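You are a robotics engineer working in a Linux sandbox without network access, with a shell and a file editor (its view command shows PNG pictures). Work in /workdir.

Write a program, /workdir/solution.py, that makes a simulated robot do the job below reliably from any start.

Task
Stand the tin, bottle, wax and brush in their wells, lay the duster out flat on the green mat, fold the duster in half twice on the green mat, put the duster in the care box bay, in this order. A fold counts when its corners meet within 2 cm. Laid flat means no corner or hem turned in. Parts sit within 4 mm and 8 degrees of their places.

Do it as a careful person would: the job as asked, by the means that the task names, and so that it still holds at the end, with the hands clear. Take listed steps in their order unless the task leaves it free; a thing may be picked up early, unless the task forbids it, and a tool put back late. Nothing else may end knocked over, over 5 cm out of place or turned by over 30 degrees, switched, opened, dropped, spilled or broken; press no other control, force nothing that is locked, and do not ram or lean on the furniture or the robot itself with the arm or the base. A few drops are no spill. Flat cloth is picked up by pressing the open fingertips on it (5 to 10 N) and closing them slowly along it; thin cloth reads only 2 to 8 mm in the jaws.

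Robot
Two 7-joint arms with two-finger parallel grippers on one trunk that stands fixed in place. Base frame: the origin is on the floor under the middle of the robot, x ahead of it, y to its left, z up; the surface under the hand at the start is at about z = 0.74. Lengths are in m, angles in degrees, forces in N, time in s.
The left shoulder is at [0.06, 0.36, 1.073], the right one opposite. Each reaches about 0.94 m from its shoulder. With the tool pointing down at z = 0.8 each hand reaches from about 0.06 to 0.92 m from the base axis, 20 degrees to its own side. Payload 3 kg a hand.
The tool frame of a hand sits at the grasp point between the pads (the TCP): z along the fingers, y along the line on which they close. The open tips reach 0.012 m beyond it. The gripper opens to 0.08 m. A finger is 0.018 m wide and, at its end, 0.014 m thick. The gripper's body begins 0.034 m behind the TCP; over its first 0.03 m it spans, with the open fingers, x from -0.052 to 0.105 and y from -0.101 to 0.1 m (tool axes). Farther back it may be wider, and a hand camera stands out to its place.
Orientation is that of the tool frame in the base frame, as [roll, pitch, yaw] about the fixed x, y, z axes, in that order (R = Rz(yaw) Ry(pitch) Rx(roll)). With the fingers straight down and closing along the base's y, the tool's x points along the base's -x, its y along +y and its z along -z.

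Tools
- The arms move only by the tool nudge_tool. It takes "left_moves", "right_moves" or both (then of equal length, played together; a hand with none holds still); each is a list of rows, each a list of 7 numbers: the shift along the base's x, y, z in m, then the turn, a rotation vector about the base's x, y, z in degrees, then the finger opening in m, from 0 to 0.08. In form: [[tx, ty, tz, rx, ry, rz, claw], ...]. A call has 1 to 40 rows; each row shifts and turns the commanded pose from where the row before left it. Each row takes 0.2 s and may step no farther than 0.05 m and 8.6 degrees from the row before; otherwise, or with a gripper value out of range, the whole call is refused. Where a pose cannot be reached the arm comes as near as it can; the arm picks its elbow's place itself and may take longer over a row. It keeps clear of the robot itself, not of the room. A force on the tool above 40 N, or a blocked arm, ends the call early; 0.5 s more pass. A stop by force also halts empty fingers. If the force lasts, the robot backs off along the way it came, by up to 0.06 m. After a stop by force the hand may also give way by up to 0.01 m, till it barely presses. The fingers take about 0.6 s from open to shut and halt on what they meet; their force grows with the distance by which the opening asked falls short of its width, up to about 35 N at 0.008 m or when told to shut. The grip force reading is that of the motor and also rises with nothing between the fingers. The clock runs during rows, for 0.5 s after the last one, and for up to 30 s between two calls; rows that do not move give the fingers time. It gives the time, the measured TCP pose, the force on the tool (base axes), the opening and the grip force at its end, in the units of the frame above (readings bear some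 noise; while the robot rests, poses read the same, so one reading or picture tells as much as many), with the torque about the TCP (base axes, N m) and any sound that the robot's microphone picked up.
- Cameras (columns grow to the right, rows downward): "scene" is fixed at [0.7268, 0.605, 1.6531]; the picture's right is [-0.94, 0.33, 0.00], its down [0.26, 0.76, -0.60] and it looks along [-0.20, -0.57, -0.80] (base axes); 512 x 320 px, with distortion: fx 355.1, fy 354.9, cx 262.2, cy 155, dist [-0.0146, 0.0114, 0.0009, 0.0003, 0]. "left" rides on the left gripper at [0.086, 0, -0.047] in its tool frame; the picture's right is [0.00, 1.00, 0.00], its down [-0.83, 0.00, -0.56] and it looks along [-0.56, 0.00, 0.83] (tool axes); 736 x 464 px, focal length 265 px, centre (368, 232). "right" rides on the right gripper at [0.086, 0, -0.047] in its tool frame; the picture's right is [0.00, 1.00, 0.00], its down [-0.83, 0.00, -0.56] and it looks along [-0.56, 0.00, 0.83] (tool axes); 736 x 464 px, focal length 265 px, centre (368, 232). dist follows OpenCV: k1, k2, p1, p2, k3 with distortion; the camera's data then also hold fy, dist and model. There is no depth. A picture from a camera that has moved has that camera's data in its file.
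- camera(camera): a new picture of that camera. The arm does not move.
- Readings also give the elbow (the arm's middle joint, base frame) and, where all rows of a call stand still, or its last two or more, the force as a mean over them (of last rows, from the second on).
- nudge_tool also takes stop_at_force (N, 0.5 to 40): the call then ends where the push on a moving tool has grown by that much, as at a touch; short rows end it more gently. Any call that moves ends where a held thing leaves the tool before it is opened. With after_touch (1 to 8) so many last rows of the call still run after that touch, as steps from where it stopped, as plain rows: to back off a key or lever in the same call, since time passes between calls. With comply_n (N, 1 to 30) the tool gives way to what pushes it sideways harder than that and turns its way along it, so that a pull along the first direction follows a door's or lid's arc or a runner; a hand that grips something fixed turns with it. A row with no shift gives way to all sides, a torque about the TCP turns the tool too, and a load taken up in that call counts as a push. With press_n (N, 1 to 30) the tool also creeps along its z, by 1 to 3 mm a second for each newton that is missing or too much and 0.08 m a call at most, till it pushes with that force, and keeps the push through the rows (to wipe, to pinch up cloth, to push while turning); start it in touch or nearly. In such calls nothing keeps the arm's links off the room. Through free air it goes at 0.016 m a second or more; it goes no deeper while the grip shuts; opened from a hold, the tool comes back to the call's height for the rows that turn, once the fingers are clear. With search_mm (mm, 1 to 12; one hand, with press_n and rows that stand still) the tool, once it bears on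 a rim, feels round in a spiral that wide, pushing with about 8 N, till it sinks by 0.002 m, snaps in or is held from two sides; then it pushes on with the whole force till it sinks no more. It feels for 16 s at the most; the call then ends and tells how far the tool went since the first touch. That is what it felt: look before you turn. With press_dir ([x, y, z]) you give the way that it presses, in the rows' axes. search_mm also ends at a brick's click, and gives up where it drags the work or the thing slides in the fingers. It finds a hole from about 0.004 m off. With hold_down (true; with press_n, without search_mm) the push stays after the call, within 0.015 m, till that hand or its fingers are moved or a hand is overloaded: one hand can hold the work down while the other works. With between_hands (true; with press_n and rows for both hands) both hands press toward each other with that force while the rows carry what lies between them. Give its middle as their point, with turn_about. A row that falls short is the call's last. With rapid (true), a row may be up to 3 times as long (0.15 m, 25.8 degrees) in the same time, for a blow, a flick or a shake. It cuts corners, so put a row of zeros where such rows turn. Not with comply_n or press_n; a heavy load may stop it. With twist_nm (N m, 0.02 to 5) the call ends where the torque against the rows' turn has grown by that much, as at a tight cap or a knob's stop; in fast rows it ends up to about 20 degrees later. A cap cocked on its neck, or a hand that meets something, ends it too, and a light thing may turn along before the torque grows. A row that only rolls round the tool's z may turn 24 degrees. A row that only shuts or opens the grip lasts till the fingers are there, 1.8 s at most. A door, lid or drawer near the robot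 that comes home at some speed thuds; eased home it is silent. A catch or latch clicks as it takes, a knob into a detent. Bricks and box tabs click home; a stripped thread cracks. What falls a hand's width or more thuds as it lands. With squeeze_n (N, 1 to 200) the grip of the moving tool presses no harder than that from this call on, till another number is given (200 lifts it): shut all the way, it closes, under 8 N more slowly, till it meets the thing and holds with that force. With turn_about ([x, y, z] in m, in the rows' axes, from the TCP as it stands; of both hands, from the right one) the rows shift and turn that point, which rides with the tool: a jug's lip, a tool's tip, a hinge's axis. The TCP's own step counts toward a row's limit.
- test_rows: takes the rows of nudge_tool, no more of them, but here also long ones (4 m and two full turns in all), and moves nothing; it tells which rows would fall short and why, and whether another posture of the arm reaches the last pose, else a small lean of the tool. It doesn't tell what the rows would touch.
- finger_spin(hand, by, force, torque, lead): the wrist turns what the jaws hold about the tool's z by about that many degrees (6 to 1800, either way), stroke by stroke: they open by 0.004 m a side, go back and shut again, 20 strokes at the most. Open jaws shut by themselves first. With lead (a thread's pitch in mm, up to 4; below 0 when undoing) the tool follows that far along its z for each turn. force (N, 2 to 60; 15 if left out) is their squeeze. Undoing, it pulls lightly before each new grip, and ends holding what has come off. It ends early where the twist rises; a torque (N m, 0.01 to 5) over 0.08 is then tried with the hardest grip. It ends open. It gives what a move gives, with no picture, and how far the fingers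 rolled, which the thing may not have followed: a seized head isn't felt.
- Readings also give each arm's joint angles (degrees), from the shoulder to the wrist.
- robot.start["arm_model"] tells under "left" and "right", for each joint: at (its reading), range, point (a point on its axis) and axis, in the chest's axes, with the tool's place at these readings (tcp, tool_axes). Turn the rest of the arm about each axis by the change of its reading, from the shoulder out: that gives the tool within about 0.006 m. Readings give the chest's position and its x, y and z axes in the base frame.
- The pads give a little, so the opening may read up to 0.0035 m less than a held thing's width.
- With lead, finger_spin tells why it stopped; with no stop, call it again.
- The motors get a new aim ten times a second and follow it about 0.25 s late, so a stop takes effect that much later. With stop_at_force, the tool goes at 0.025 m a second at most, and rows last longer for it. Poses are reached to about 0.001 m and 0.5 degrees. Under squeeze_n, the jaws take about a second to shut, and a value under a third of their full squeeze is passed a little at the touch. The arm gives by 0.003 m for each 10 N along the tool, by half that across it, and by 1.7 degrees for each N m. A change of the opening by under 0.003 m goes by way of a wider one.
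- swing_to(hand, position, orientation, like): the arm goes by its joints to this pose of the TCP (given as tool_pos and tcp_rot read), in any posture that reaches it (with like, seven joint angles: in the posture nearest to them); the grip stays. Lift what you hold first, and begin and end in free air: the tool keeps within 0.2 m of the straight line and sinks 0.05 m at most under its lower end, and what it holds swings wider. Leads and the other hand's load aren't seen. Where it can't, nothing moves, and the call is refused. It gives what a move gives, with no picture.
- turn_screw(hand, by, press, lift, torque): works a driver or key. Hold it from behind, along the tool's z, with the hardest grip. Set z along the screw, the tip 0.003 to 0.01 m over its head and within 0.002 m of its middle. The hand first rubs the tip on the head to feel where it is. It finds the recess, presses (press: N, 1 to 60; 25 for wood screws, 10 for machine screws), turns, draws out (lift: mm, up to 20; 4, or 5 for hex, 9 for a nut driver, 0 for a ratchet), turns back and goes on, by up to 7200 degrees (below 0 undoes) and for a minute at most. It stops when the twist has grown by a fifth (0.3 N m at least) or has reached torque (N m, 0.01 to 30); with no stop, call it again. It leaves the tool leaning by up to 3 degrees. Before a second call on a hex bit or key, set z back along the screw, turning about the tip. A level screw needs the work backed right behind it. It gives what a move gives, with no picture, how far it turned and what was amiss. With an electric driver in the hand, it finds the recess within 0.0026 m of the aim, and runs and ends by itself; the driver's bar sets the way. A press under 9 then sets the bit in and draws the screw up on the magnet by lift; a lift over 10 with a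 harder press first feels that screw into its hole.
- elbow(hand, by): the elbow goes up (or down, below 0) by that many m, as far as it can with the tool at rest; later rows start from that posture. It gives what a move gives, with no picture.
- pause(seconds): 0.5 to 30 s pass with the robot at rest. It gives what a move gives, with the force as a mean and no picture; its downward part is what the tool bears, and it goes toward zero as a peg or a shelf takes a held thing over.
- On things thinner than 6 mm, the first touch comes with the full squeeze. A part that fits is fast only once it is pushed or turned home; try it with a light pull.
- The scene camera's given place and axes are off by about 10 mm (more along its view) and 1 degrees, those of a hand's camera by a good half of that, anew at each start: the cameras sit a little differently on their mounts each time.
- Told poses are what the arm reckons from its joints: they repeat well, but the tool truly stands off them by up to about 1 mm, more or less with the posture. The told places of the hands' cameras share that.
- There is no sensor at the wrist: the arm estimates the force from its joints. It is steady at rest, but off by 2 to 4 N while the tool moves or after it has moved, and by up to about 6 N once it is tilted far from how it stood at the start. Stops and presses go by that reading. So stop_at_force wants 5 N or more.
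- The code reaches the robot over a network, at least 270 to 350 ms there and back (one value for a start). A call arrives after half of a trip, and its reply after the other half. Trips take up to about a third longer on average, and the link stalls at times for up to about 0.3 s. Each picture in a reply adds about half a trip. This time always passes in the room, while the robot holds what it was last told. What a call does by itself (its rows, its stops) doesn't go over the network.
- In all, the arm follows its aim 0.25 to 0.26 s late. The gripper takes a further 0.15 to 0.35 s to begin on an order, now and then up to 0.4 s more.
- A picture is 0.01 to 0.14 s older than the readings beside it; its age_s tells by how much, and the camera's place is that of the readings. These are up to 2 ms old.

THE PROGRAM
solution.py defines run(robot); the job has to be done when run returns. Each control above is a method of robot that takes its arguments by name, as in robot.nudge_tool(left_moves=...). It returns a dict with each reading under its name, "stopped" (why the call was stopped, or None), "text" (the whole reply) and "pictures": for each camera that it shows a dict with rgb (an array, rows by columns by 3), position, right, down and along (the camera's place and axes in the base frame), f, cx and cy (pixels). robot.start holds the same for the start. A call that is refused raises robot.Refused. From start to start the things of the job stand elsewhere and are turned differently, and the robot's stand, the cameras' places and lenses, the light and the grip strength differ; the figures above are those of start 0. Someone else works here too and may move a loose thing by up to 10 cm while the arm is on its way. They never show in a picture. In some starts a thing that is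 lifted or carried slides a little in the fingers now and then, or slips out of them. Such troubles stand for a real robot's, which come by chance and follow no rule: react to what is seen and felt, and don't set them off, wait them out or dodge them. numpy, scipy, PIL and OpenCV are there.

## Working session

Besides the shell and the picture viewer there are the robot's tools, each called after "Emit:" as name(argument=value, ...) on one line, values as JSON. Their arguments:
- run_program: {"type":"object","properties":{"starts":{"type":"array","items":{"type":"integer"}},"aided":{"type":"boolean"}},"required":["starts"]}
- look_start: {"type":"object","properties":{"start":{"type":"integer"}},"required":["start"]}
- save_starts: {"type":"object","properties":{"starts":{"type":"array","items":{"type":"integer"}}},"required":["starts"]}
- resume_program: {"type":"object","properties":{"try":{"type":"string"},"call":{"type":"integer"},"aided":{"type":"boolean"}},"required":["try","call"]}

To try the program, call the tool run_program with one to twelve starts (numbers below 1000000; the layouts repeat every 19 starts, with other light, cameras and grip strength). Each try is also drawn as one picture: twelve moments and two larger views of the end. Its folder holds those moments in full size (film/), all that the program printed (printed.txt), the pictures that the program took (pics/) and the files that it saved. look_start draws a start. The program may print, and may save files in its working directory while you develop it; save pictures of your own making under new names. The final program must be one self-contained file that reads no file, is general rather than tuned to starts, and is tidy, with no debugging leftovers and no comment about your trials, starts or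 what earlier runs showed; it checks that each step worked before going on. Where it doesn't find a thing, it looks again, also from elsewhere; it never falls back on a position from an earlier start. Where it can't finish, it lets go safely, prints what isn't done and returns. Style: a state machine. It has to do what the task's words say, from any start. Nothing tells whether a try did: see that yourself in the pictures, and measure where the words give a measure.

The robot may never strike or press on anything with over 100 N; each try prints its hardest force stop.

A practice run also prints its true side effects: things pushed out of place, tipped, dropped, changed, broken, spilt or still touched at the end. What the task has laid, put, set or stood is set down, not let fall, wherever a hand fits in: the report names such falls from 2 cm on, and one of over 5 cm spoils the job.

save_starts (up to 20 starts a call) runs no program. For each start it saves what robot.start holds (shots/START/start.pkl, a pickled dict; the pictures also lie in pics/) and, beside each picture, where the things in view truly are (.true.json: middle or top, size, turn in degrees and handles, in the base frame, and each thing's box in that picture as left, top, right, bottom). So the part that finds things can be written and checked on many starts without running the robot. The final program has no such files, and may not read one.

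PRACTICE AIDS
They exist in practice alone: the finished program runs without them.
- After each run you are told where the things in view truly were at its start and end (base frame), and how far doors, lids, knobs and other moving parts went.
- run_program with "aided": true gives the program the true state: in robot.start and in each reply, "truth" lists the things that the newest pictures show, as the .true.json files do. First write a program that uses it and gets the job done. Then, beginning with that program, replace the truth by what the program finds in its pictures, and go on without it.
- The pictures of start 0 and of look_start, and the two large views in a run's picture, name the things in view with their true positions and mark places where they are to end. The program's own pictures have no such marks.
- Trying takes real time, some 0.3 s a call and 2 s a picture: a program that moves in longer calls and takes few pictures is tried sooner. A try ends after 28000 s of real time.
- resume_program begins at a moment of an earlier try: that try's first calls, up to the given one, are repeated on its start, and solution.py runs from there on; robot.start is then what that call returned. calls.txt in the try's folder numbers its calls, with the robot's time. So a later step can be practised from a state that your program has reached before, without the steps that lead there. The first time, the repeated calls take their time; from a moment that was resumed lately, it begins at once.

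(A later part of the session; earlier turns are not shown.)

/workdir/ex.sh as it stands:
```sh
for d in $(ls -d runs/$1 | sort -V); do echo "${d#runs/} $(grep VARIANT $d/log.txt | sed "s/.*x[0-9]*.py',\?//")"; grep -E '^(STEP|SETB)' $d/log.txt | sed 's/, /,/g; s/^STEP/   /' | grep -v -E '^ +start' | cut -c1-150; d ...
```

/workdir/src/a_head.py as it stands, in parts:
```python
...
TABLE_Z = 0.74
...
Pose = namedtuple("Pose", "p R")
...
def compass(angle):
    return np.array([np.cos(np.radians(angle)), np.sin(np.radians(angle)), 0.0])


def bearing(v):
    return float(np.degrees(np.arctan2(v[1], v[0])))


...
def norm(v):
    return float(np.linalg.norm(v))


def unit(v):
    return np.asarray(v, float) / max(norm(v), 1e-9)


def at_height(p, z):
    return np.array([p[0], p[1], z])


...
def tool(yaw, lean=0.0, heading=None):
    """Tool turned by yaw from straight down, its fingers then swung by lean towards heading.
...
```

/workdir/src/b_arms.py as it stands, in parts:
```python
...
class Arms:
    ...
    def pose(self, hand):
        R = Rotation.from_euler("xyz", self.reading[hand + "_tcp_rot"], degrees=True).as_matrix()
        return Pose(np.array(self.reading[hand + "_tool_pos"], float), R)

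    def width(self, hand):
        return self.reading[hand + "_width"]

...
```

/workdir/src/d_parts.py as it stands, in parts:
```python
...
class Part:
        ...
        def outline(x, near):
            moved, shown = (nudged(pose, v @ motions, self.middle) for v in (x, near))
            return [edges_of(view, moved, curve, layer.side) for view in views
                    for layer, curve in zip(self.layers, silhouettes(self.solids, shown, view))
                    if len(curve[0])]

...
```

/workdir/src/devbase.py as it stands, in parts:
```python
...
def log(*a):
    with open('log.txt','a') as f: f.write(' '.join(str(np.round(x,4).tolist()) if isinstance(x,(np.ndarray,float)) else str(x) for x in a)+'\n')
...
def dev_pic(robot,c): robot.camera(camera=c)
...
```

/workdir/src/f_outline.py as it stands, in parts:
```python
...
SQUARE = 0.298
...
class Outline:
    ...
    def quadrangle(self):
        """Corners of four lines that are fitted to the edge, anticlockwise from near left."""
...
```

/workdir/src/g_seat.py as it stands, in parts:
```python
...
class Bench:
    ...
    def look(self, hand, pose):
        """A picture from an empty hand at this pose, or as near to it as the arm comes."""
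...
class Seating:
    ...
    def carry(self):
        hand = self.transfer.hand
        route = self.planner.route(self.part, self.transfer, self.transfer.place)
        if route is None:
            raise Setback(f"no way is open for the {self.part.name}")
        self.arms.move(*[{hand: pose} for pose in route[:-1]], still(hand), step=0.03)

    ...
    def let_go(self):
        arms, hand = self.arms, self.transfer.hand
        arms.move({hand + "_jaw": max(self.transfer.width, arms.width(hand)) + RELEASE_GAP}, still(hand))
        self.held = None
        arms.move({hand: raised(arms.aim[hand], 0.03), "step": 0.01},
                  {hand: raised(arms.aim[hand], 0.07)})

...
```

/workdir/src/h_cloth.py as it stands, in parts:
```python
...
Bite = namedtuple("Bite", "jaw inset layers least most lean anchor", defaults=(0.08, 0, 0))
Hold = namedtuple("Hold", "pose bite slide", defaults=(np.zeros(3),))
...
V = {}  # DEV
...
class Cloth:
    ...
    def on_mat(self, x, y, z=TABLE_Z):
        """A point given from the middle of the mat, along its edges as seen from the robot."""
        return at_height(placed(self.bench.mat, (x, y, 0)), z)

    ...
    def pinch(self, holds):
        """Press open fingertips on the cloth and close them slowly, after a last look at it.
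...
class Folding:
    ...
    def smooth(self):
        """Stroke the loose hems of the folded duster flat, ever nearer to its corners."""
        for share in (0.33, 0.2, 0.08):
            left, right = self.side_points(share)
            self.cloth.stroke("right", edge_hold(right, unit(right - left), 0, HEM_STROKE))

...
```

Emit:
resume_program(try="057_start137", call=165, aided=true)

```text
start 137: the program ran to its end; ended at 460 s after 9 calls; force stops 0; side effects: care cloth is still touched; picture: runs/063_start137/film.png
truly, at the start (base frame, m): dubbin tin middle [0.39, 0.327, 0.754], turned -102.0 degrees; oil bottle middle [0.54, 0.419, 0.779], turned -92.0 degrees; wax block middle [0.44, 0.245, 0.757], turned 98.0 degrees; horsehair brush middle [0.589, 0.079, 0.757], turned -108.0 degrees; duster middle [0.55, -0.101, 0.761], its own corners [[0.49, -0.003, 0.741], [0.542, -0.099, 0.741], [0.671, -0.155, 0.748], [0.484, -0.101, 0.741]], 22% lying open; green mat top [0.578, -0.08, 0.74], turned -90.0 degrees; care box bay top [0.591, 0.245, 0.746], turned -90.0 degrees; wooden care box middle [0.628, 0.245, 0.753], turned -90.0 degrees; pocket panel middle [0.668, -0.395, 0.759], turned -90.0 degrees; order box lid flap middle [0.598, 0.587, 0.741], turned to 0.0 degrees (shut 90.0, open 0.0); ring tab middle [0.863, -0.317, 0.759], turned -90.0 degrees; flap panel middle [0.758, -0.395, 0.759], turned -90.0 degrees
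truly, at the end (base frame, m): dubbin tin middle [0.73, 0.326, 0.76], turned -109.0 degrees; oil bottle middle [0.728, 0.261, 0.785], turned -86.0 degrees; wax block middle [0.729, 0.21, 0.763], turned 90.0 degrees; horsehair brush middle [0.728, 0.16, 0.763], turned -90.0 degrees; duster middle [0.518, -0.086, 0.746], its own corners [[0.461, 0.024, 0.784], [0.466, 0.023, 0.772], [0.449, -0.23, 0.741], [0.449, -0.226, 0.748]], 46% lying open; green mat top [0.578, -0.08, 0.74], turned -90.0 degrees; care box bay top [0.591, 0.245, 0.746], turned -90.0 degrees; wooden care box middle [0.628, 0.245, 0.753], turned -90.0 degrees; order box right lid wing middle [0.489, 0.688, 0.741], turned to 0.0 degrees (shut 90.0, open 0.0); order box lid flap middle [0.598, 0.587, 0.741], turned to 0.0 degrees (shut 90.0, open 0.0); order box lid middle [0.598, 0.691, 0.741], turned to 0.0 degrees (shut 90.0, open 0.0); order box right back ear middle [0.48, 0.8, 0.741], turned to 0.0 degrees (shut 90.0, open 0.0); order box back wall middle [0.598, 0.799, 0.741], turned to -0.0 degrees (shut 90.0, open 0.0); order box left lid wing middle [0.707, 0.688, 0.741], turned to 0.0 degrees (shut 90.0, open 0.0); order box right side middle [0.48, 0.911, 0.741], turned to 0.0 degrees (shut 90.0, open 0.0); pocket panel middle [0.668, -0.395, 0.759], turned -90.0 degrees
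truly, parts that move: order box lid flap turns from 90 (shut) to 0 (open) degrees: 0 at the start, 0 to 0 on the way, 0 at the end; order box right lid wing turns from 90 (shut) to 0 (open) degrees: 0 at the start, 0 to 0 on the way, 0 at the end; order box lid turns from 90 (shut) to 0 (open) degrees: 0 at the start, 0 to 0 on the way, 0 at the end; order box right back ear turns from 90 (shut) to 0 (open) degrees: 0 at the start, 0 to 0 on the way, 0 at the end; order box back wall turns from 90 (shut) to 0 (open) degrees: -0 at the start, -0 to -0 on the way, -0 at the end; order box left lid wing turns from 90 (shut) to 0 (open) degrees: 0 at the start, 0 to 0 on the way, 0 at the end; order box right side turns from 90 (shut) to 0 (open) degrees: 0 at the start, 0 to 0 on the way, 0 at the end
run='057_start137',exp='x7.py',la=(2.5,1.7),fold=0
```

```bash
cd /workdir; bash ex.sh '06[1-3]_*'; ls runs/061_start137/pics/*.png; cat crop.py
```

```text
061_start137 smooth=1,tug=[(0.15,0.055,0.015,4)]
    begin L2-L1 [0,4,7] L3-L4 [0,4,-1] z [1.0,2.0]
    shut 2.8 L2-L1 [0,4,7] L3-L4 [-7,2,0] z [2.0,2.0]
    w 2.5 L2-L1 [0,4,7] L3-L4 [-3,2,-1] z [17.0,18.0]
    laid 2.5 L2-L1 [-1,3,7] L3-L4 [4,6,3] z [30.0,27.0] | (0 0 1) (-1 3 8) (25 51 30) (21 45 27) 63/56
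    folded [3,3,-7,1] L2-L1 [-1,4,6] L3-L4 [-8,-12,6] z [20.0,14.0] | (0 0 1) (-1 4 7) (-2 5 20) (6 17 14) 22/18
    smoothed [13,3,-8,2] L2-L1 [-1,3,4] L3-L4 [-7,-13,4] z [15.0,11.0] | (0 0 1) (-1 3 5) (-3 -2 15) (4 11 11) 15/14
    tug [13,4,-8,1] L2-L1 [-1,3,4] L3-L4 [-6,-12,5] z [16.0,11.0] | (0 0 1) (-1 3 5) (-3 -1 16) (3 11 11) 15/13
062_start137 press=15,fold=0
    begin L2-L1 [0,4,7] L3-L4 [0,4,-1] z [1.0,2.0]
    shut 2.8 L2-L1 [-1,4,7] L3-L4 [-1,3,12] z [26.0,14.0]
    w 2.8 L2-L1 [-1,4,7] L3-L4 [-3,3,16] z [37.0,21.0]
063_start137 la=(2.5,1.7),fold=0
    begin L2-L1 [0,4,7] L3-L4 [0,4,-1] z [1.0,2.0]
    shut 3.4 L2-L1 [0,4,7] L3-L4 [-4,2,13] z [28.0,15.0]
    w 3.4 L2-L1 [0,4,7] L3-L4 [-5,1,12] z [44.0,32.0]
runs/061_start137/pics/204_right.png
runs/061_start137/pics/206_right.png
runs/061_start137/pics/208_right.png
runs/061_start137/pics/211_right.png
runs/061_start137/pics/213_right.png
runs/061_start137/pics/216_right.png
runs/061_start137/pics/220_right.png
runs/061_start137/pics/236_right.png
runs/061_start137/pics/243_right.png
# crop.py cols size run:num ... : crops round the duster, enlarged
from dv import *
cols=int(sys.argv[1]); S=int(sys.argv[2]); ims=[]
for a in sys.argv[3:]:
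    r,sel=a.split('='); d='runs/'+r
    for n in sel.split(','):
        f=glob.glob(f'{d}/pics/{int(n):03d}_*.png')[0]; im=cv2.imread(f)[:,:,::-1].astype(float)
        b=(im[...,2]>1.15*im[...,1])&(im[...,2]>1.3*im[...,0])&(im[...,2]>50)
        k,lab,st,_=cv2.connectedComponentsWithStats(b.astype(np.uint8)); x,y,w,h,_=st[1+np.argmax(st[1:,4])]
        m=max(w,h)//2+10; cx,cy=x+w//2,y+h//2
        c=cv2.getRectSubPix(im.astype(np.uint8),(int(2*m),int(2*m)),(float(cx),float(cy)))
        c=cv2.resize(c,(S,S),interpolation=cv2.INTER_CUBIC); c=np.clip((c.astype(float)-20)*1.5,0,255).astype(np.uint8)
        cv2.putText(c,f'{r[:3]}/{r[9:]} {n}',(4,14),0,0.45,(255,255,0),1,cv2.LINE_AA); ims.append(c)
sheet(ims,cols)
```

```bash
cd /workdir && ls runs/062_start137/pics/*.png runs/063_start137/pics/*.png; cat > t_jaw.py <<'EOF'
import cv2,sys,numpy as np,glob
ims=[]
for a in sys.argv[1:]:
    r,sel=a.split('=')
    for n in sel.split(','):
        im=cv2.imread(glob.glob(f'runs/{r}*/pics/{int(n):03d}_*.png')[0])
        c=cv2.resize(im[250:464,228:508],None,fx=1.8,fy=1.8,interpolation=cv2.INTER_CUBIC); c=np.clip((c.astype(float)-10)*1.6,0,255).astype(np.uint8)
        cv2.putText(c,f'{r} {n}',(4,14),0,0.5,(0,255,255),1); ims.append(c)
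while len(ims)%3: ims.append(0*ims[0])
cv2.imwrite('v/m.png',np.vstack([np.hstack(ims[i:i+3]) for i in range(0,len(ims),3)]))
EOF
python3 t_jaw.py 061=208,211,213 062=208,211 063=208 
```

```text
runs/062_start137/pics/204_right.png
runs/062_start137/pics/206_right.png
runs/062_start137/pics/208_right.png
runs/062_start137/pics/211_right.png
runs/062_start137/pics/213_right.png
runs/063_start137/pics/204_right.png
runs/063_start137/pics/206_right.png
runs/063_start137/pics/208_right.png
runs/063_start137/pics/211_right.png
runs/063_start137/pics/213_right.png
```

View /workdir/v/m.png

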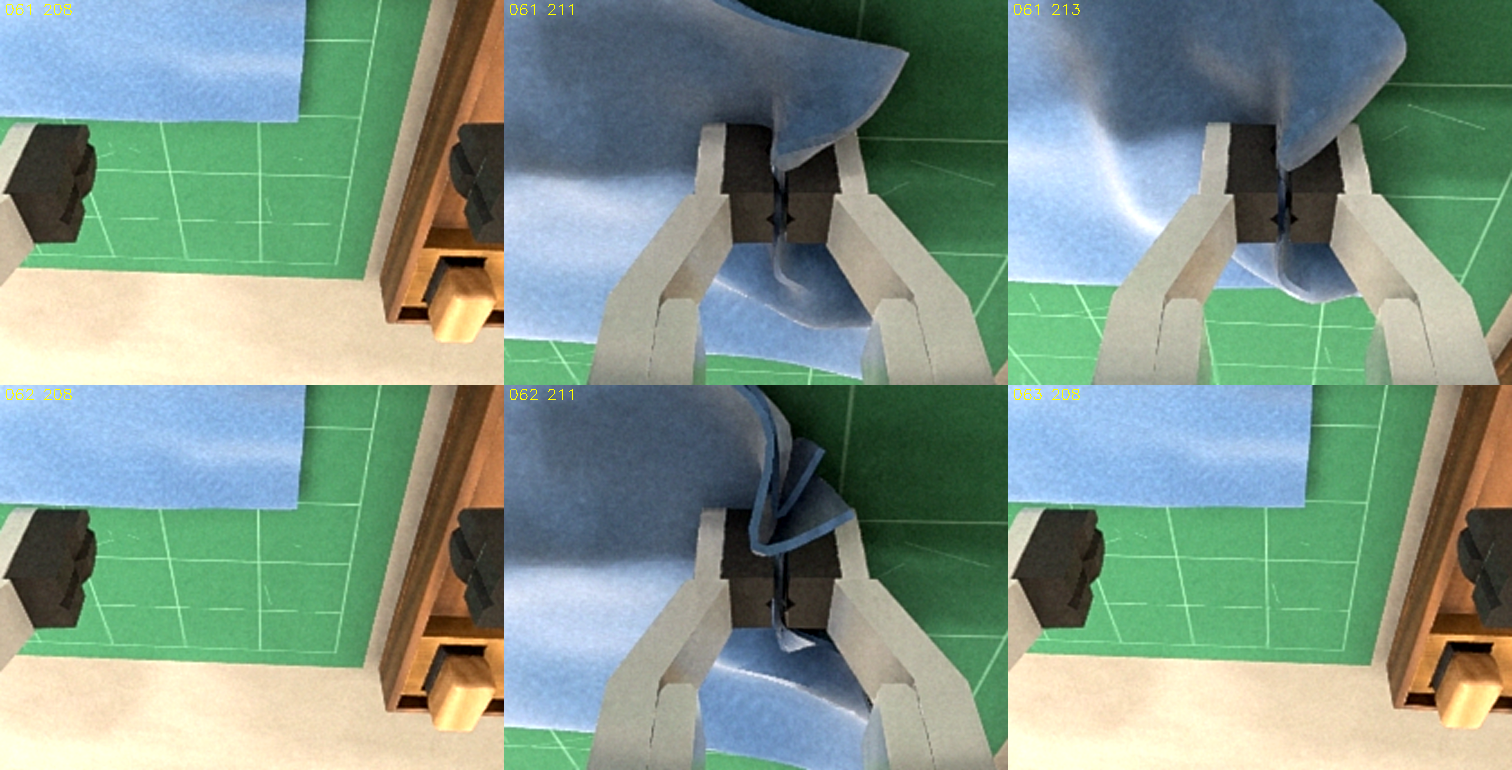

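```bash
cd /workdir && grep -E 'rubbed|outline' runs/061_start137/log.txt | cut -c1-260; python3 crop.py 3 480 061_start137=220,236,243; cat src/f_outline.py
```

```text
outline 0.4927 True [([0.447, -0.231], 89, [0.15, 0.29], 3), ([0.595, -0.228], 91, [0.29, 0.15], 2), ([0.6, 0.063], 89, [0.15, 0.29], 2), ([0.451, 0.066], 91, [0.29, 0.15], 4)]
outline 0.2487 True [([0.443, -0.234], 85, [0.07, 0.15], 3), ([0.594, -0.229], 92, [0.14, 0.05], 1), ([0.595, -0.09], 93, [0.15, 0.14], 3), ([0.445, -0.082], 88, [0.15, 0.15], 6)]
rubbed [[-1.2, 1.3, 3.7]] None
rubbed [[0.2, 2.8, 3.7]] None
rubbed [[0.0, 0.3, 3.4]] None
outline 0.2562 True [([0.442, -0.241], 90, [0.1, 0.15], 3), ([0.593, -0.234], 91, [0.14, 0.05], 1), ([0.596, -0.094], 93, [0.15, 0.14], 2), ([0.445, -0.085], 88, [0.15, 0.15], 5)]
rubbed [[0.3, 1.8, 3.9]] None
outline 0.2563 True [([0.443, -0.254], 90, [0.1, 0.15], 3), ([0.595, -0.241], 91, [0.14, 0.05], 2), ([0.591, -0.101], 93, [0.15, 0.14], 2), ([0.439, -0.099], 88, [0.15, 0.15], 6)]


# ------------------------------------------------------------------ the duster's outline

SQUARE = 0.298
# `arms` point from the corner along its two edges, `runs` tell how far these go on straight.
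Corner = namedtuple("Corner", "p angle arms runs blunt")


def left_of(v):
    return np.cross(UP, v)


def crossing(a, u, b, v):
    """Where the level line through a along u meets the one through b along v."""
    return a + u * ((b - a) @ left_of(v)) / (u @ left_of(v))


class Outline:
    """The edge of the duster as a camera sees it on the table: points, anticlockwise.

    `rumples` is the area well inside the edge over which the shading changes sharply.
    """

    GAP = 0.0015

    def __init__(self, view, middle, half):
        chart = Chart(middle, half, 0.001)
        blue, seen = chart.draw(view, view.blueness())
        contours = cv2.findContours(np.uint8((blue > 0) & seen), cv2.RETR_EXTERNAL,
                                    cv2.CHAIN_APPROX_NONE)[0]
        contour = max(contours, key=cv2.contourArea, default=None)
        self.area = 0 if contour is None else cv2.contourArea(contour) * chart.cell ** 2
        if self.area < 0.0004:
            raise Setback("the duster is not in sight")
        pixels = contour[::-1 if cv2.contourArea(contour, True) > 0 else 1, 0]
        cut = ~ndimage.binary_erosion(seen, iterations=3)[pixels[:, 1], pixels[:, 0]]
        ring = ndimage.gaussian_filter1d(chart.place(pixels), 1.2, axis=0, mode="wrap")
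        length = np.r_[0, np.cumsum(np.linalg.norm(np.diff(ring, axis=0), axis=1))]
        at = np.arange(0, length[-1], self.GAP)
        self.points = np.stack([np.interp(at, length, c) for c in ring.T], 1)
        self.true = np.interp(at, length, cut) == 0
        self.whole, self.eye = self.true.all(), view.eye.p
        inside = cv2.drawContours(np.zeros(blue.shape, np.uint8), [contour], 0, 1, cv2.FILLED)
        shade = cv2.GaussianBlur(chart.draw(view, np.log(view.image.sum(2) + 12))[0], (0, 0), 1.5)
        slopes = np.hypot(*np.gradient(shade))[cv2.distanceTransform(inside, cv2.DIST_L2, 3) > 22]
        self.rumples = (slopes > 0.02).sum() * chart.cell ** 2
        moments = cv2.moments(contour)
        self.middle = chart.place(np.array([moments["m10"], moments["m01"]]) / moments["m00"])

    def corners(self):
        """The places where the edge turns outwards by more than 50 degrees, in their order."""
        ahead, behind = (np.roll(self.points, k, 0) - self.points for k in (-14, 14))
        angles = np.degrees(np.arctan2(np.cross(ahead, behind)[:, 2], (ahead * behind).sum(1))) % 360
        angles = angles + 1e-6 * np.arange(len(angles))
        tips = (angles == ndimage.minimum_filter1d(angles, 25, mode="wrap")) & (angles < 130)
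        return [self._corner(k) for k in np.nonzero(tips & self.true)[0]]

    def _corner(self, k):
        tip, lines = self.points[k], []
        for way in (1, -1):
            arm = self.points[(k + way * np.arange(5, 215)) % len(self.points)]
            for end in range(12, len(arm)):
                chord = arm[end] - arm[0]
                if abs((arm[:end] - arm[0]) @ left_of(unit(chord))).max() > 0.003 + 0.015 * norm(chord):
                    break
            start = arm[:min(40, max(12, end - 5))]
            along = np.linalg.svd(start - start.mean(0), full_matrices=False)[2][0]
            along *= np.sign(along @ (arm[11] - arm[0]))
            lines.append((start.mean(0), along, norm(arm[end] - tip)))
        (a, u, _), (b, v, _) = lines
        angle = (bearing(v) - bearing(u)) % 360
        p = crossing(a, u, b, v) if 60 < angle < 120 else tip
        return Corner(p, angle, (u, v), (lines[0][2], lines[1][2]), norm(p - tip))

    def tips(self):
        """The points of the edge that stand out farthest in some direction."""
        hull = cv2.approxPolyDP(cv2.convexHull(np.float32(self.points[:, :2])), 0.008, True)[:, 0]
        return [self.nearest(at_height(p, self.middle[2])) for p in hull]

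    def depth(self, p):
        """How far inside the edge a point lies."""
        return cv2.pointPolygonTest(np.float32(self.points[:, :2] * 1000), tuple(1000 * p[:2]), True) / 1000

    def nearest(self, p):
        return self.points[np.argmin(np.linalg.norm(self.points - p, axis=1))]

    def jut(self, tip):
        """From the mean of the edge round a tip to the tip: the longer, the sharper it is."""
        k = np.argmin(np.linalg.norm(self.points - tip, axis=1))
        return self.points[k] - self.points[np.arange(k - 30, k + 31) % len(self.points)].mean(0)

    def quadrangle(self):
        """Corners of four lines that are fitted to the edge, anticlockwise from near left."""
        ring = np.c_[cv2.boxPoints(cv2.minAreaRect(np.float32(self.points[:, :2]))), self.points[:4, 2]]
        ring = ring[np.argsort([(bearing(p - ring.mean(0)) - 90) % 360 for p in ring])]
        sides = []
        for a, b in zip(ring, np.roll(ring, -1, 0)):
            along, across = unit(b - a), left_of(unit(b - a))
            s, t = (self.points - a) @ along, (self.points - a) @ across
            own = (abs(s - norm(b - a) / 2) < norm(b - a) / 2 - 0.015) & (t < 0.03)
            slope, offset = np.polyfit(s[own], t[own], 1) if own.sum() > 10 else (0, 0)
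            sides.append((a + offset * across, unit(along + slope * across)))
        return np.array([crossing(*sides[k - 1], *sides[k]) for k in range(4)])

    def sides(self):
        """The lengths of the quadrangle's near, right, far and left sides."""
        ring = self.quadrangle()
        return np.linalg.norm(ring - np.roll(ring, -1, 0), axis=1)

    def gaps(self):
        """How far the edge stays from each corner of the quadrangle."""
        return -np.array([self.depth(p) for p in self.quadrangle()])

    def skew(self):
        """How far the quadrangle's far side is sheared to the left of its near one."""
        ring = self.quadrangle()
        return (norm(ring[1] - ring[3]) - norm(ring[0] - ring[2])) / np.sqrt(2)

    def shift_to(self, other, spot, shift=np.zeros(3), radius=0.045):
        """How far the edge near a spot has to move to lie on that of another outline."""
        near = self.points[np.linalg.norm((self.points - spot)[:, :2], axis=1) < radius]
        edge = other.points[other.true]
        if len(near) == 0 or len(edge) == 0:
            return shift, np.inf
        tree = cKDTree(edge)
        for _ in range(30):
            distance, nearest = tree.query(near + shift)
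            weights = 1 / (1 + (distance / max(2 * np.median(distance), 0.002)) ** 2) ** 2
            shift = shift + np.average(edge[nearest] - near - shift, 0, weights)
        return at_height(shift, 0), np.median(distance)

    def correction(self, close, spot):
        """How far the edge near a spot is from where this outline has it, told by a closer one.

        An edge that stands up from the table shows in different places from the two cameras.
        """
        if norm((self.nearest(spot) - spot)[:2]) > 0.04:
            return np.zeros(3)
        shift, misfit = self.shift_to(close, spot)
        slant, close_slant = (at_height(spot - o.eye, 0) / (o.eye - spot)[2] for o in (self, close))
        apart = close_slant - slant
        height = np.clip(shift @ apart / (apart @ apart + 0.02), 0, 0.03)
        log('correction', shift * 1000, misfit * 1000, height * 1000)  # DEV
        if misfit > 0.008 or norm(shift - height * apart) > 0.022:
            raise Setback("the duster is not where it was")
        return shift - height * close_slant


def is_square(corner, slack=12):
    return abs(corner.angle - 90) < slack and min(corner.runs) > 0.035 and corner.blunt < 0.008
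```

View /workdir/v/m.png

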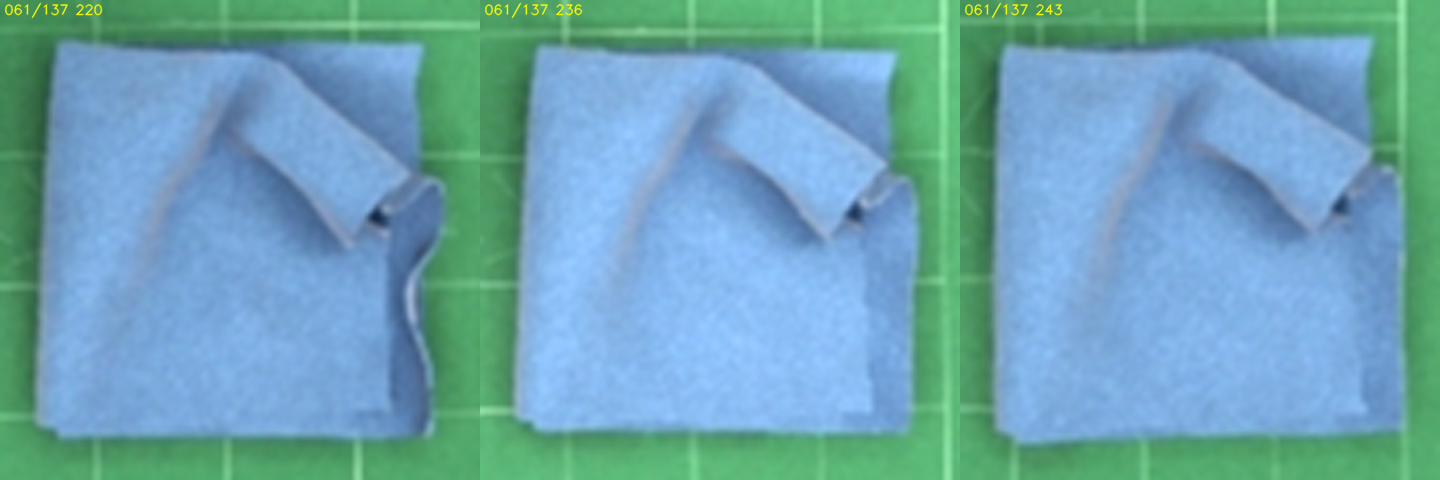

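```bash
cd /workdir && grep -n -A8 '^def tool' src/a_head.py; cat > src/x8.py <<'EOF'
def rel(msg):
    c=np.array(robot.truth['duster']['own_corners'])[order]*1e3; D=c[:,None]-c
    log('STEP',msg,*['(%d %d %d)'%(*(p-c[0])[:2],p[2]-740) for p in c],'%d/%d'%(np.linalg.norm(D,axis=2).max(),np.linalg.norm(D[...,:2],axis=2).max()))
def sides(): return ' '+str(((C.outline.sides()-SQUARE/2)*1e3).round().astype(int).tolist())+' r%d'%(C.outline.rumples*1e6)
C.look()
order=V.get('order',[2,3,0,1]); rel('begin')
nl,nr,fr,fl=C.outline.quadrangle(); far=(fr+fl)/2; along=unit(far-(nl+nr)/2); yaw=bearing(along)
bite=Bite(V.get('jaw',0.05),V.get('inset',0.015),2,0.001)
C.pinch({'right':Hold(Pose(far-bite.inset*along,tool(yaw)),bite)}); dev_pic(robot,'right'); rel('w %.1f'%(A.width('right')*1e3))
p=A.pose('right').p; pitch=V.get('pitch',40); L=V.get('L',0.185); head=V.get('head',45)
C.carry([{'right':Pose(at_height(p-s*V.get('back',0.07)*along,TABLE_Z+0.03+s*L),tool(yaw,pitch*s,yaw))} for s in (0.25,0.5,0.75,1)],0.02)
dev_pic(robot,'scene'); dev_pic(robot,'right'); rel('hanging %.1f'%(A.width('right')*1e3))
d=compass(head); foot=C.on_mat(-0.07,-0.07) if head==45 else C.on_mat(-0.04,-0.1); free=L+0.02; tr=V.get('trail',0.1)
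way=[(-tr,free+0.015,pitch),(-tr,free,pitch),*np.linspace((-0.01,free-0.036,pitch),(L,0.03,V.get('endpitch',20)),7)]
C.carry([{'right':Pose(at_height(foot+x*d,TABLE_Z+z),tool(head-90,l,head-90))} for x,z,l in way],0.02)
dev_pic(robot,'scene'); rel('laid')
C.let_go(); C.look(); rel('folded'+sides())
if V.get('smooth'): F.smooth(); C.look(); rel('smoothed'+sides())
EOF
cat > queue.txt <<'EOF'
run='057_start137',exp='x8.py'
EOF
```

```text
80:def tool(yaw, lean=0.0, heading=None):
81-    """Tool turned by yaw from straight down, its fingers then swung by lean towards heading.
82-
83-    At yaw 0 the jaws close along y and the camera is on the robot's side.  With the heading
84-    left out, a positive lean lowers the camera and a negative one raises it.
85-    """
86-    heading = yaw if heading is None else heading
87-    return turn(lean * compass(heading - 90)) @ turn(yaw * UP) @ DOWN
88-
```

Emit:
resume_program(try="057_start137", call=165, aided=true)

```text
start 137: the program ran to its end; ended at 483 s after 17 calls; force stops 0; side effects: none; picture: runs/064_start137/film.png
truly, at the start (base frame, m): dubbin tin middle [0.39, 0.327, 0.754], turned -102.0 degrees; oil bottle middle [0.54, 0.419, 0.779], turned -92.0 degrees; wax block middle [0.44, 0.245, 0.757], turned 98.0 degrees; horsehair brush middle [0.589, 0.079, 0.757], turned -108.0 degrees; duster middle [0.55, -0.101, 0.761], its own corners [[0.49, -0.003, 0.741], [0.542, -0.099, 0.741], [0.671, -0.155, 0.748], [0.484, -0.101, 0.741]], 22% lying open; green mat top [0.578, -0.08, 0.74], turned -90.0 degrees; care box bay top [0.591, 0.245, 0.746], turned -90.0 degrees; wooden care box middle [0.628, 0.245, 0.753], turned -90.0 degrees; pocket panel middle [0.668, -0.395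, 0.759], turned -90.0 degrees; order box lid flap middle [0.598, 0.587, 0.741], turned to 0.0 degrees (shut 90.0, open 0.0); ring tab middle [0.863, -0.317, 0.759], turned -90.0 degrees; flap panel middle [0.758, -0.395, 0.759], turned -90.0 degrees
truly, at the end (base frame, m): dubbin tin middle [0.73, 0.326, 0.76], turned -109.0 degrees; oil bottle middle [0.728, 0.261, 0.785], turned -86.0 degrees; wax block middle [0.729, 0.21, 0.763], turned 90.0 degrees; horsehair brush middle [0.728, 0.16, 0.763], turned -90.0 degrees; duster middle [0.58, -0.059, 0.745], its own corners [[0.497, -0.098, 0.742], [0.504, -0.121, 0.741], [0.499, -0.123, 0.741], [0.491, -0.108, 0.749]], 27% lying open; green mat top [0.578, -0.08, 0.74], turned -90.0 degrees; care box bay top [0.591, 0.245, 0.746], turned -90.0 degrees; order box right lid wing middle [0.489, 0.688, 0.741], turned to 0.0 degrees (shut 90.0, open 0.0); order box lid flap middle [0.598, 0.587, 0.741], turned to 0.0 degrees (shut 90.0, open 0.0); order box lid middle [0.598, 0.691, 0.741], turned to 0.0 degrees (shut 90.0, open 0.0); order box right back ear middle [0.48, 0.8, 0.741], turned to 0.0 degrees (shut 90.0, open 0.0); order box back wall middle [0.598, 0.799, 0.741], turned to -0.0 degrees (shut 90.0, open 0.0); order box left lid wing middle [0.707, 0.688, 0.741], turned to 0.0 degrees (shut 90.0, open 0.0); order box right side middle [0.48, 0.911, 0.741], turned to 0.0 degrees (shut 90.0, open 0.0)
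truly, parts that move: order box lid flap turns from 90 (shut) to 0 (open) degrees: 0 at the start, 0 to 0 on the way, 0 at the end; order box right lid wing turns from 90 (shut) to 0 (open) degrees: 0 at the start, 0 to 0 on the way, 0 at the end; order box lid turns from 90 (shut) to 0 (open) degrees: 0 at the start, 0 to 0 on the way, 0 at the end; order box right back ear turns from 90 (shut) to 0 (open) degrees: 0 at the start, 0 to 0 on the way, 0 at the end; order box back wall turns from 90 (shut) to 0 (open) degrees: -0 at the start, -0 to -0 on the way, -0 at the end; order box left lid wing turns from 90 (shut) to 0 (open) degrees: 0 at the start, 0 to 0 on the way, 0 at the end; order box right side turns from 90 (shut) to 0 (open) degrees: 0 at the start, 0 to 0 on the way, 0 at the end
run='057_start137',exp='x8.py'
```

```bash
cd /workdir; bash ex.sh '064_*'; ls runs/064_start137/pics/*.png; cat > t_m.py <<'EOF'
import cv2,sys,numpy as np,glob
ims=[]
for r in sys.argv[1:]:
  for f in sorted(glob.glob(f'runs/{r}*/pics/*.png'))[3:]:
    im=cv2.imread(f)
    if 'scene' in f: im=cv2.resize(im[40:260,150:500],(736,464),interpolation=cv2.INTER_CUBIC)
    c=cv2.resize(im,(500,315),interpolation=cv2.INTER_AREA); cv2.putText(c,f'{r} {f[-13:-4]}',(4,14),0,0.5,(0,255,255),1); ims.append(c)
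while len(ims)%3: ims.append(0*ims[0])
cv2.imwrite('v/m.png',np.vstack([np.hstack(ims[i:i+3]) for i in range(0,len(ims),3)]))
EOF
python3 t_m.py 064
```

```text
064_start137 
    begin (0 0 1) (0 4 8) (3 295 1) (3 291 2) 295/295
    w 3.4 (0 0 1) (0 4 8) (6 285 2) (4 281 2) 285/285
    hanging 3.4 (0 0 16) (-14 -12 20) (-30 20 24) (-4 18 19) 36/36
    laid (0 0 1) (-9 14 7) (-2 25 2) (5 2 1) 25/25
    folded [18,6,-3,-1] r0 (0 0 1) (-8 15 9) (-2 25 2) (5 2 1) 25/25
runs/064_start137/pics/204_right.png
runs/064_start137/pics/206_right.png
runs/064_start137/pics/208_right.png
runs/064_start137/pics/212_right.png
runs/064_start137/pics/215_scene.png
runs/064_start137/pics/216_right.png
runs/064_start137/pics/218_scene.png
runs/064_start137/pics/222_right.png
```

View /workdir/v/m.png

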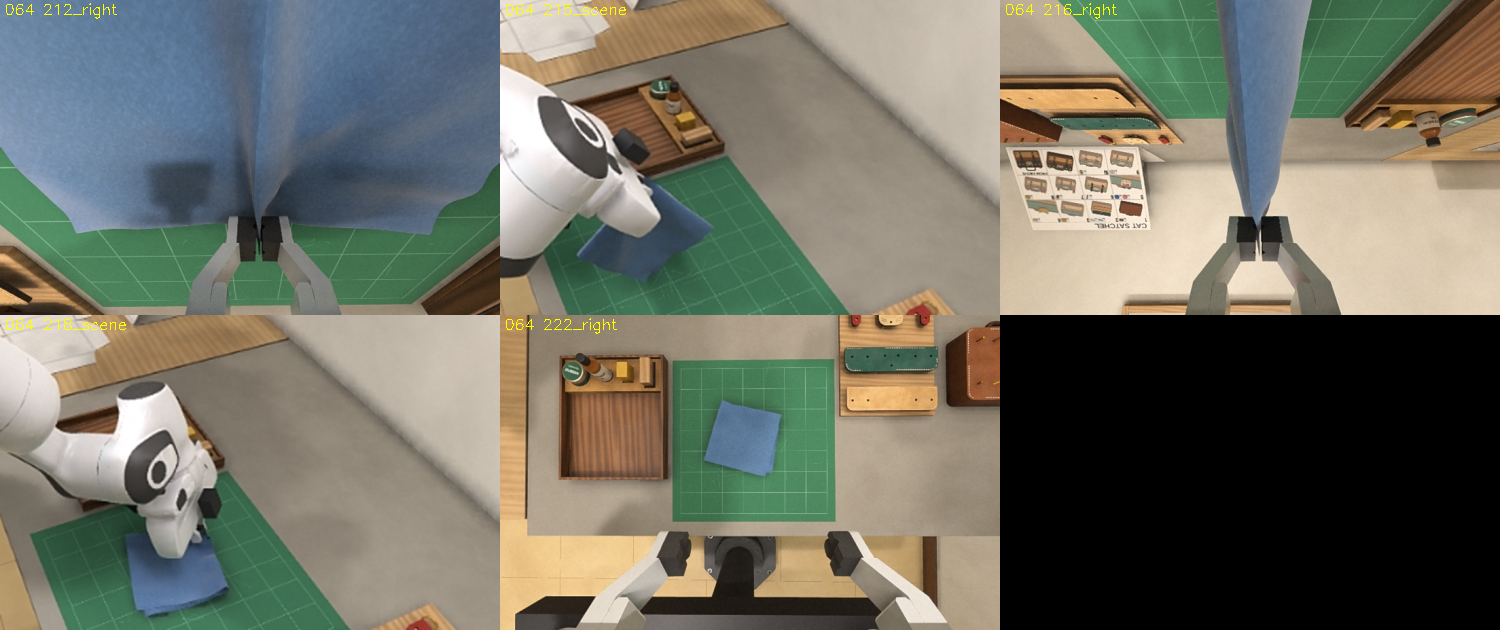

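```bash
cd /workdir && python3 - <<'EOF'
s=open('src/x8.py').read()
s=s.replace("dev_pic(robot,'right'); rel('w %.1f'","log('STEP w %.1f'").replace("%(A.width('right')*1e3))\np=","%(A.width('right')*1e3))\np=")
s=s.replace("dev_pic(robot,'scene'); dev_pic(robot,'right'); rel('hanging","dev_pic(robot,'right'); rel('hanging").replace("dev_pic(robot,'scene'); rel('laid')\n","")
s=s.replace("rel('begin')","")
open('src/x8.py','w').write(s)
EOF
cat > queue.txt <<'EOF'
run='057_start137',exp='x8.py',pitch=54
run='057_start137',exp='x8.py',pitch=45,jaw=0.07,inset=0.012,L=0.175
EOF
```

```text
(no output)
```

Emit:
resume_program(try="057_start137", call=165, aided=true)

```text
start 137: the program ran to its end; ended at 484 s after 14 calls; force stops 0; side effects: none; picture: runs/065_start137/film.png
truly, at the start (base frame, m): dubbin tin middle [0.39, 0.327, 0.754], turned -102.0 degrees; oil bottle middle [0.54, 0.419, 0.779], turned -92.0 degrees; wax block middle [0.44, 0.245, 0.757], turned 98.0 degrees; horsehair brush middle [0.589, 0.079, 0.757], turned -108.0 degrees; duster middle [0.55, -0.101, 0.761], its own corners [[0.49, -0.003, 0.741], [0.542, -0.099, 0.741], [0.671, -0.155, 0.748], [0.484, -0.101, 0.741]], 22% lying open; green mat top [0.578, -0.08, 0.74], turned -90.0 degrees; care box bay top [0.591, 0.245, 0.746], turned -90.0 degrees; wooden care box middle [0.628, 0.245, 0.753], turned -90.0 degrees; pocket panel middle [0.668, -0.395, 0.759], turned -90.0 degrees; order box lid flap middle [0.598, 0.587, 0.741], turned to 0.0 degrees (shut 90.0, open 0.0); ring tab middle [0.863, -0.317, 0.759], turned -90.0 degrees; flap panel middle [0.758, -0.395, 0.759], turned -90.0 degrees
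truly, at the end (base frame, m): dubbin tin middle [0.73, 0.326, 0.76], turned -109.0 degrees; oil bottle middle [0.728, 0.261, 0.785], turned -86.0 degrees; wax block middle [0.729, 0.21, 0.763], turned 90.0 degrees; horsehair brush middle [0.728, 0.16, 0.763], turned -90.0 degrees; duster middle [0.582, -0.06, 0.745], its own corners [[0.502, -0.104, 0.743], [0.52, -0.111, 0.741], [0.504, -0.127, 0.741], [0.499, -0.115, 0.75]], 26% lying open; green mat top [0.578, -0.08, 0.74], turned -90.0 degrees; care box bay top [0.591, 0.245, 0.746], turned -90.0 degrees; order box right lid wing middle [0.489, 0.688, 0.741], turned to 0.0 degrees (shut 90.0, open 0.0); order box lid flap middle [0.598, 0.587, 0.741], turned to 0.0 degrees (shut 90.0, open 0.0); order box lid middle [0.598, 0.691, 0.741], turned to 0.0 degrees (shut 90.0, open 0.0); order box right back ear middle [0.48, 0.8, 0.741], turned to 0.0 degrees (shut 90.0, open 0.0); order box back wall middle [0.598, 0.799, 0.741], turned to -0.0 degrees (shut 90.0, open 0.0); order box left lid wing middle [0.707, 0.688, 0.741], turned to 0.0 degrees (shut 90.0, open 0.0); order box right side middle [0.48, 0.911, 0.741], turned to 0.0 degrees (shut 90.0, open 0.0)
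truly, parts that move: order box lid flap turns from 90 (shut) to 0 (open) degrees: 0 at the start, 0 to 0 on the way, 0 at the end; order box right lid wing turns from 90 (shut) to 0 (open) degrees: 0 at the start, 0 to 0 on the way, 0 at the end; order box lid turns from 90 (shut) to 0 (open) degrees: 0 at the start, 0 to 0 on the way, 0 at the end; order box right back ear turns from 90 (shut) to 0 (open) degrees: 0 at the start, 0 to 0 on the way, 0 at the end; order box back wall turns from 90 (shut) to 0 (open) degrees: -0 at the start, -0 to -0 on the way, -0 at the end; order box left lid wing turns from 90 (shut) to 0 (open) degrees: 0 at the start, 0 to 0 on the way, 0 at the end; order box right side turns from 90 (shut) to 0 (open) degrees: 0 at the start, 0 to 0 on the way, 0 at the end
run='057_start137',exp='x8.py',pitch=54
```

Emit:
resume_program(try="057_start137", call=165, aided=true)

```text
start 137: the program ran to its end; ended at 482 s after 14 calls; force stops 0; side effects: none; picture: runs/066_start137/film.png
truly, at the start (base frame, m): dubbin tin middle [0.39, 0.327, 0.754], turned -102.0 degrees; oil bottle middle [0.54, 0.419, 0.779], turned -92.0 degrees; wax block middle [0.44, 0.245, 0.757], turned 98.0 degrees; horsehair brush middle [0.589, 0.079, 0.757], turned -108.0 degrees; duster middle [0.55, -0.101, 0.761], its own corners [[0.49, -0.003, 0.741], [0.542, -0.099, 0.741], [0.671, -0.155, 0.748], [0.484, -0.101, 0.741]], 22% lying open; green mat top [0.578, -0.08, 0.74], turned -90.0 degrees; care box bay top [0.591, 0.245, 0.746], turned -90.0 degrees; wooden care box middle [0.628, 0.245, 0.753], turned -90.0 degrees; pocket panel middle [0.668, -0.395, 0.759], turned -90.0 degrees; order box lid flap middle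 [0.598, 0.587, 0.741], turned to 0.0 degrees (shut 90.0, open 0.0); ring tab middle [0.863, -0.317, 0.759], turned -90.0 degrees; flap panel middle [0.758, -0.395, 0.759], turned -90.0 degrees
truly, at the end (base frame, m): dubbin tin middle [0.73, 0.326, 0.76], turned -109.0 degrees; oil bottle middle [0.728, 0.261, 0.785], turned -86.0 degrees; wax block middle [0.729, 0.21, 0.763], turned 90.0 degrees; horsehair brush middle [0.728, 0.16, 0.763], turned -90.0 degrees; duster middle [0.572, -0.055, 0.745], its own corners [[0.498, -0.11, 0.741], [0.496, -0.117, 0.743], [0.49, -0.116, 0.742], [0.483, -0.102, 0.749]], 27% lying open; green mat top [0.578, -0.08, 0.74], turned -90.0 degrees; care box bay top [0.591, 0.245, 0.746], turned -90.0 degrees; order box right lid wing middle [0.489, 0.688, 0.741], turned to 0.0 degrees (shut 90.0, open 0.0); order box lid flap middle [0.598, 0.587, 0.741], turned to 0.0 degrees (shut 90.0, open 0.0); order box lid middle [0.598, 0.691, 0.741], turned to 0.0 degrees (shut 90.0, open 0.0); order box right back ear middle [0.48, 0.8, 0.741], turned to 0.0 degrees (shut 90.0, open 0.0); order box back wall middle [0.598, 0.799, 0.741], turned to -0.0 degrees (shut 90.0, open 0.0); order box left lid wing middle [0.707, 0.688, 0.741], turned to 0.0 degrees (shut 90.0, open 0.0); order box right side middle [0.48, 0.911, 0.741], turned to 0.0 degrees (shut 90.0, open 0.0)
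truly, parts that move: order box lid flap turns from 90 (shut) to 0 (open) degrees: 0 at the start, 0 to 0 on the way, 0 at the end; order box right lid wing turns from 90 (shut) to 0 (open) degrees: 0 at the start, 0 to 0 on the way, 0 at the end; order box lid turns from 90 (shut) to 0 (open) degrees: 0 at the start, 0 to 0 on the way, 0 at the end; order box right back ear turns from 90 (shut) to 0 (open) degrees: 0 at the start, 0 to 0 on the way, 0 at the end; order box back wall turns from 90 (shut) to 0 (open) degrees: -0 at the start, -0 to -0 on the way, -0 at the end; order box left lid wing turns from 90 (shut) to 0 (open) degrees: 0 at the start, 0 to 0 on the way, 0 at the end; order box right side turns from 90 (shut) to 0 (open) degrees: 0 at the start, 0 to 0 on the way, 0 at the end
run='057_start137',exp='x8.py',pitch=45,jaw=0.07,inset=0.012,L=0.175
```

```bash
cd /workdir; bash ex.sh '06[56]_*'; ls runs/06[56]_start137/pics/*.png | tr '\n' ' '
```

```text
065_start137 pitch=54
    w 3.4
    hanging 3.4 (0 0 20) (-11 -13 23) (-27 21 22) (-11 19 22) 37/37
    folded [15,7,-4,-2] r0 (0 0 1) (-5 12 10) (-2 23 3) (16 16 1) 23/23
066_start137 pitch=45,jaw=0.07,inset=0.012,L=0.175
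    w 3.7
    hanging 3.7 (0 0 16) (-11 -13 19) (-11 15 21) (4 11 20) 28/28
    folded [11,7,0,0] r0 (0 0 2) (-7 14 9) (8 6 1) (6 -1 3) 20/19
runs/065_start137/pics/204_right.png runs/065_start137/pics/206_right.png runs/065_start137/pics/208_right.png runs/065_start137/pics/214_right.png runs/065_start137/pics/219_right.png runs/066_start137/pics/204_right.png runs/066_start137/pics/206_right.png runs/066_start137/pics/208_right.png runs/066_start137/pics/214_right.png runs/066_start137/pics/219_right.png 
```

```bash
cd /workdir && python3 crop.py 3 400 064_start137=222 065_start137=219 066_start137=219 && python3 - <<'EOF'
import cv2,numpy as np
a=cv2.imread('v/m.png')
b=[cv2.resize(cv2.imread(f)[0:400,168:568],(400,400)) for f in ('runs/064_start137/pics/216_right.png','runs/065_start137/pics/214_right.png','runs/066_start137/pics/214_right.png')]
cv2.imwrite('v/m.png',np.vstack([a[:400,:1200],np.hstack(b)]))
EOF
```

```text
(no output)
```

View /workdir/v/m.png

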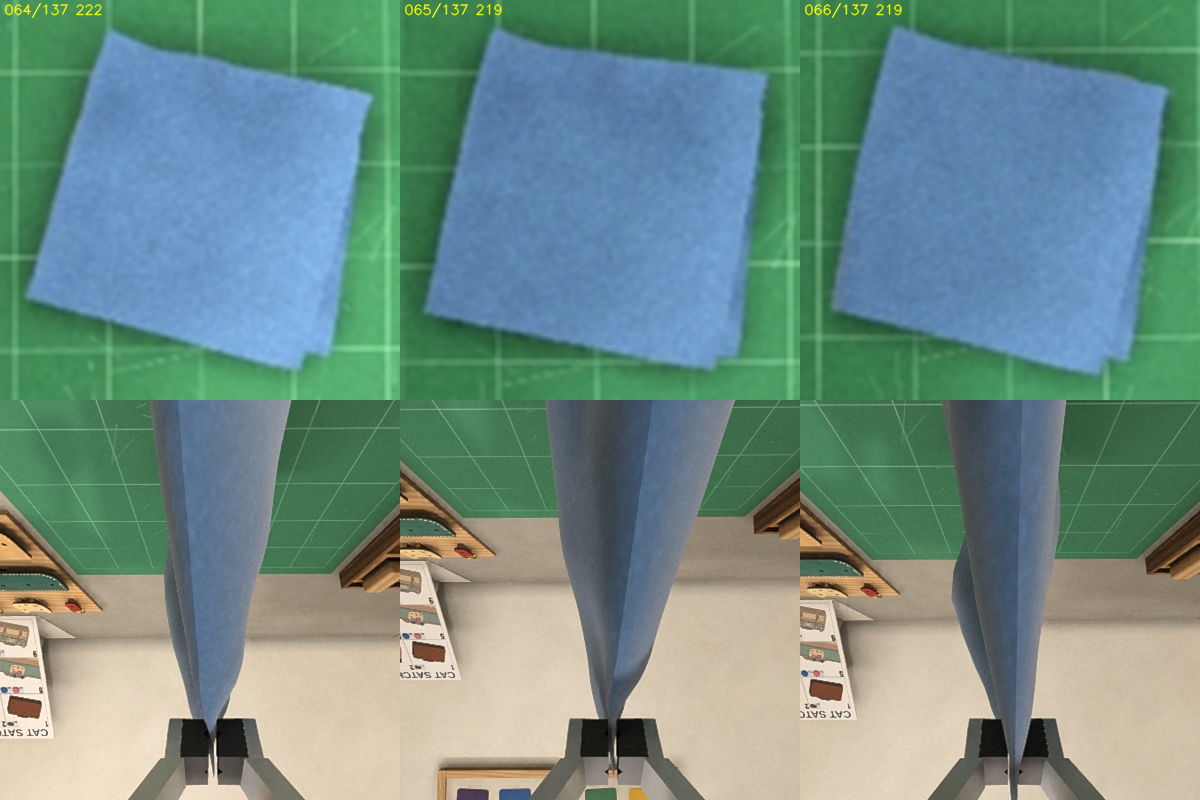

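```bash
cd /workdir && cat > queue.txt <<'EOF'
run='057_start137',exp='x8.py',pitch=45,jaw=0.078,inset=0.030,L=0.16
run='057_start137',exp='x8.py',pitch=55,jaw=0.078,inset=0.018,L=0.168
EOF
```

```text
(no output)
```

Emit:
resume_program(try="057_start137", call=165, aided=true)

```text
start 137: the program ran to its end; ended at 488 s after 14 calls; force stops 0; side effects: none; picture: runs/067_start137/film.png
truly, at the start (base frame, m): dubbin tin middle [0.39, 0.327, 0.754], turned -102.0 degrees; oil bottle middle [0.54, 0.419, 0.779], turned -92.0 degrees; wax block middle [0.44, 0.245, 0.757], turned 98.0 degrees; horsehair brush middle [0.589, 0.079, 0.757], turned -108.0 degrees; duster middle [0.55, -0.101, 0.761], its own corners [[0.49, -0.003, 0.741], [0.542, -0.099, 0.741], [0.671, -0.155, 0.748], [0.484, -0.101, 0.741]], 22% lying open; green mat top [0.578, -0.08, 0.74], turned -90.0 degrees; care box bay top [0.591, 0.245, 0.746], turned -90.0 degrees; wooden care box middle [0.628, 0.245, 0.753], turned -90.0 degrees; pocket panel middle [0.668, -0.395, 0.759], turned -90.0 degrees; order box lid flap middle [0.598, 0.587, 0.741], turned to 0.0 degrees (shut 90.0, open 0.0); ring tab middle [0.863, -0.317, 0.759], turned -90.0 degrees; flap panel middle [0.758, -0.395, 0.759], turned -90.0 degrees
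truly, at the end (base frame, m): dubbin tin middle [0.73, 0.326, 0.76], turned -109.0 degrees; oil bottle middle [0.728, 0.261, 0.785], turned -86.0 degrees; wax block middle [0.729, 0.21, 0.763], turned 90.0 degrees; horsehair brush middle [0.728, 0.16, 0.763], turned -90.0 degrees; duster middle [0.584, -0.083, 0.746], its own corners [[0.512, -0.138, 0.742], [0.531, -0.169, 0.741], [0.52, -0.17, 0.741], [0.507, -0.142, 0.747]], 28% lying open; green mat top [0.578, -0.08, 0.74], turned -90.0 degrees; care box bay top [0.591, 0.245, 0.746], turned -90.0 degrees; order box right lid wing middle [0.489, 0.688, 0.741], turned to 0.0 degrees (shut 90.0, open 0.0); order box lid flap middle [0.598, 0.587, 0.741], turned to 0.0 degrees (shut 90.0, open 0.0); order box lid middle [0.598, 0.691, 0.741], turned to 0.0 degrees (shut 90.0, open 0.0); order box right back ear middle [0.48, 0.8, 0.741], turned to 0.0 degrees (shut 90.0, open 0.0); order box back wall middle [0.598, 0.799, 0.741], turned to -0.0 degrees (shut 90.0, open 0.0); order box left lid wing middle [0.707, 0.688, 0.741], turned to 0.0 degrees (shut 90.0, open 0.0); order box right side middle [0.48, 0.911, 0.741], turned to 0.0 degrees (shut 90.0, open 0.0)
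truly, parts that move: order box lid flap turns from 90 (shut) to 0 (open) degrees: 0 at the start, 0 to 0 on the way, 0 at the end; order box right lid wing turns from 90 (shut) to 0 (open) degrees: 0 at the start, 0 to 0 on the way, 0 at the end; order box lid turns from 90 (shut) to 0 (open) degrees: 0 at the start, 0 to 0 on the way, 0 at the end; order box right back ear turns from 90 (shut) to 0 (open) degrees: 0 at the start, 0 to 0 on the way, 0 at the end; order box back wall turns from 90 (shut) to 0 (open) degrees: -0 at the start, -0 to -0 on the way, -0 at the end; order box left lid wing turns from 90 (shut) to 0 (open) degrees: 0 at the start, 0 to 0 on the way, 0 at the end; order box right side turns from 90 (shut) to 0 (open) degrees: 0 at the start, 0 to 0 on the way, 0 at the end
run='057_start137',exp='x8.py',pitch=45,jaw=0.078,inset=0.030,L=0.16
```

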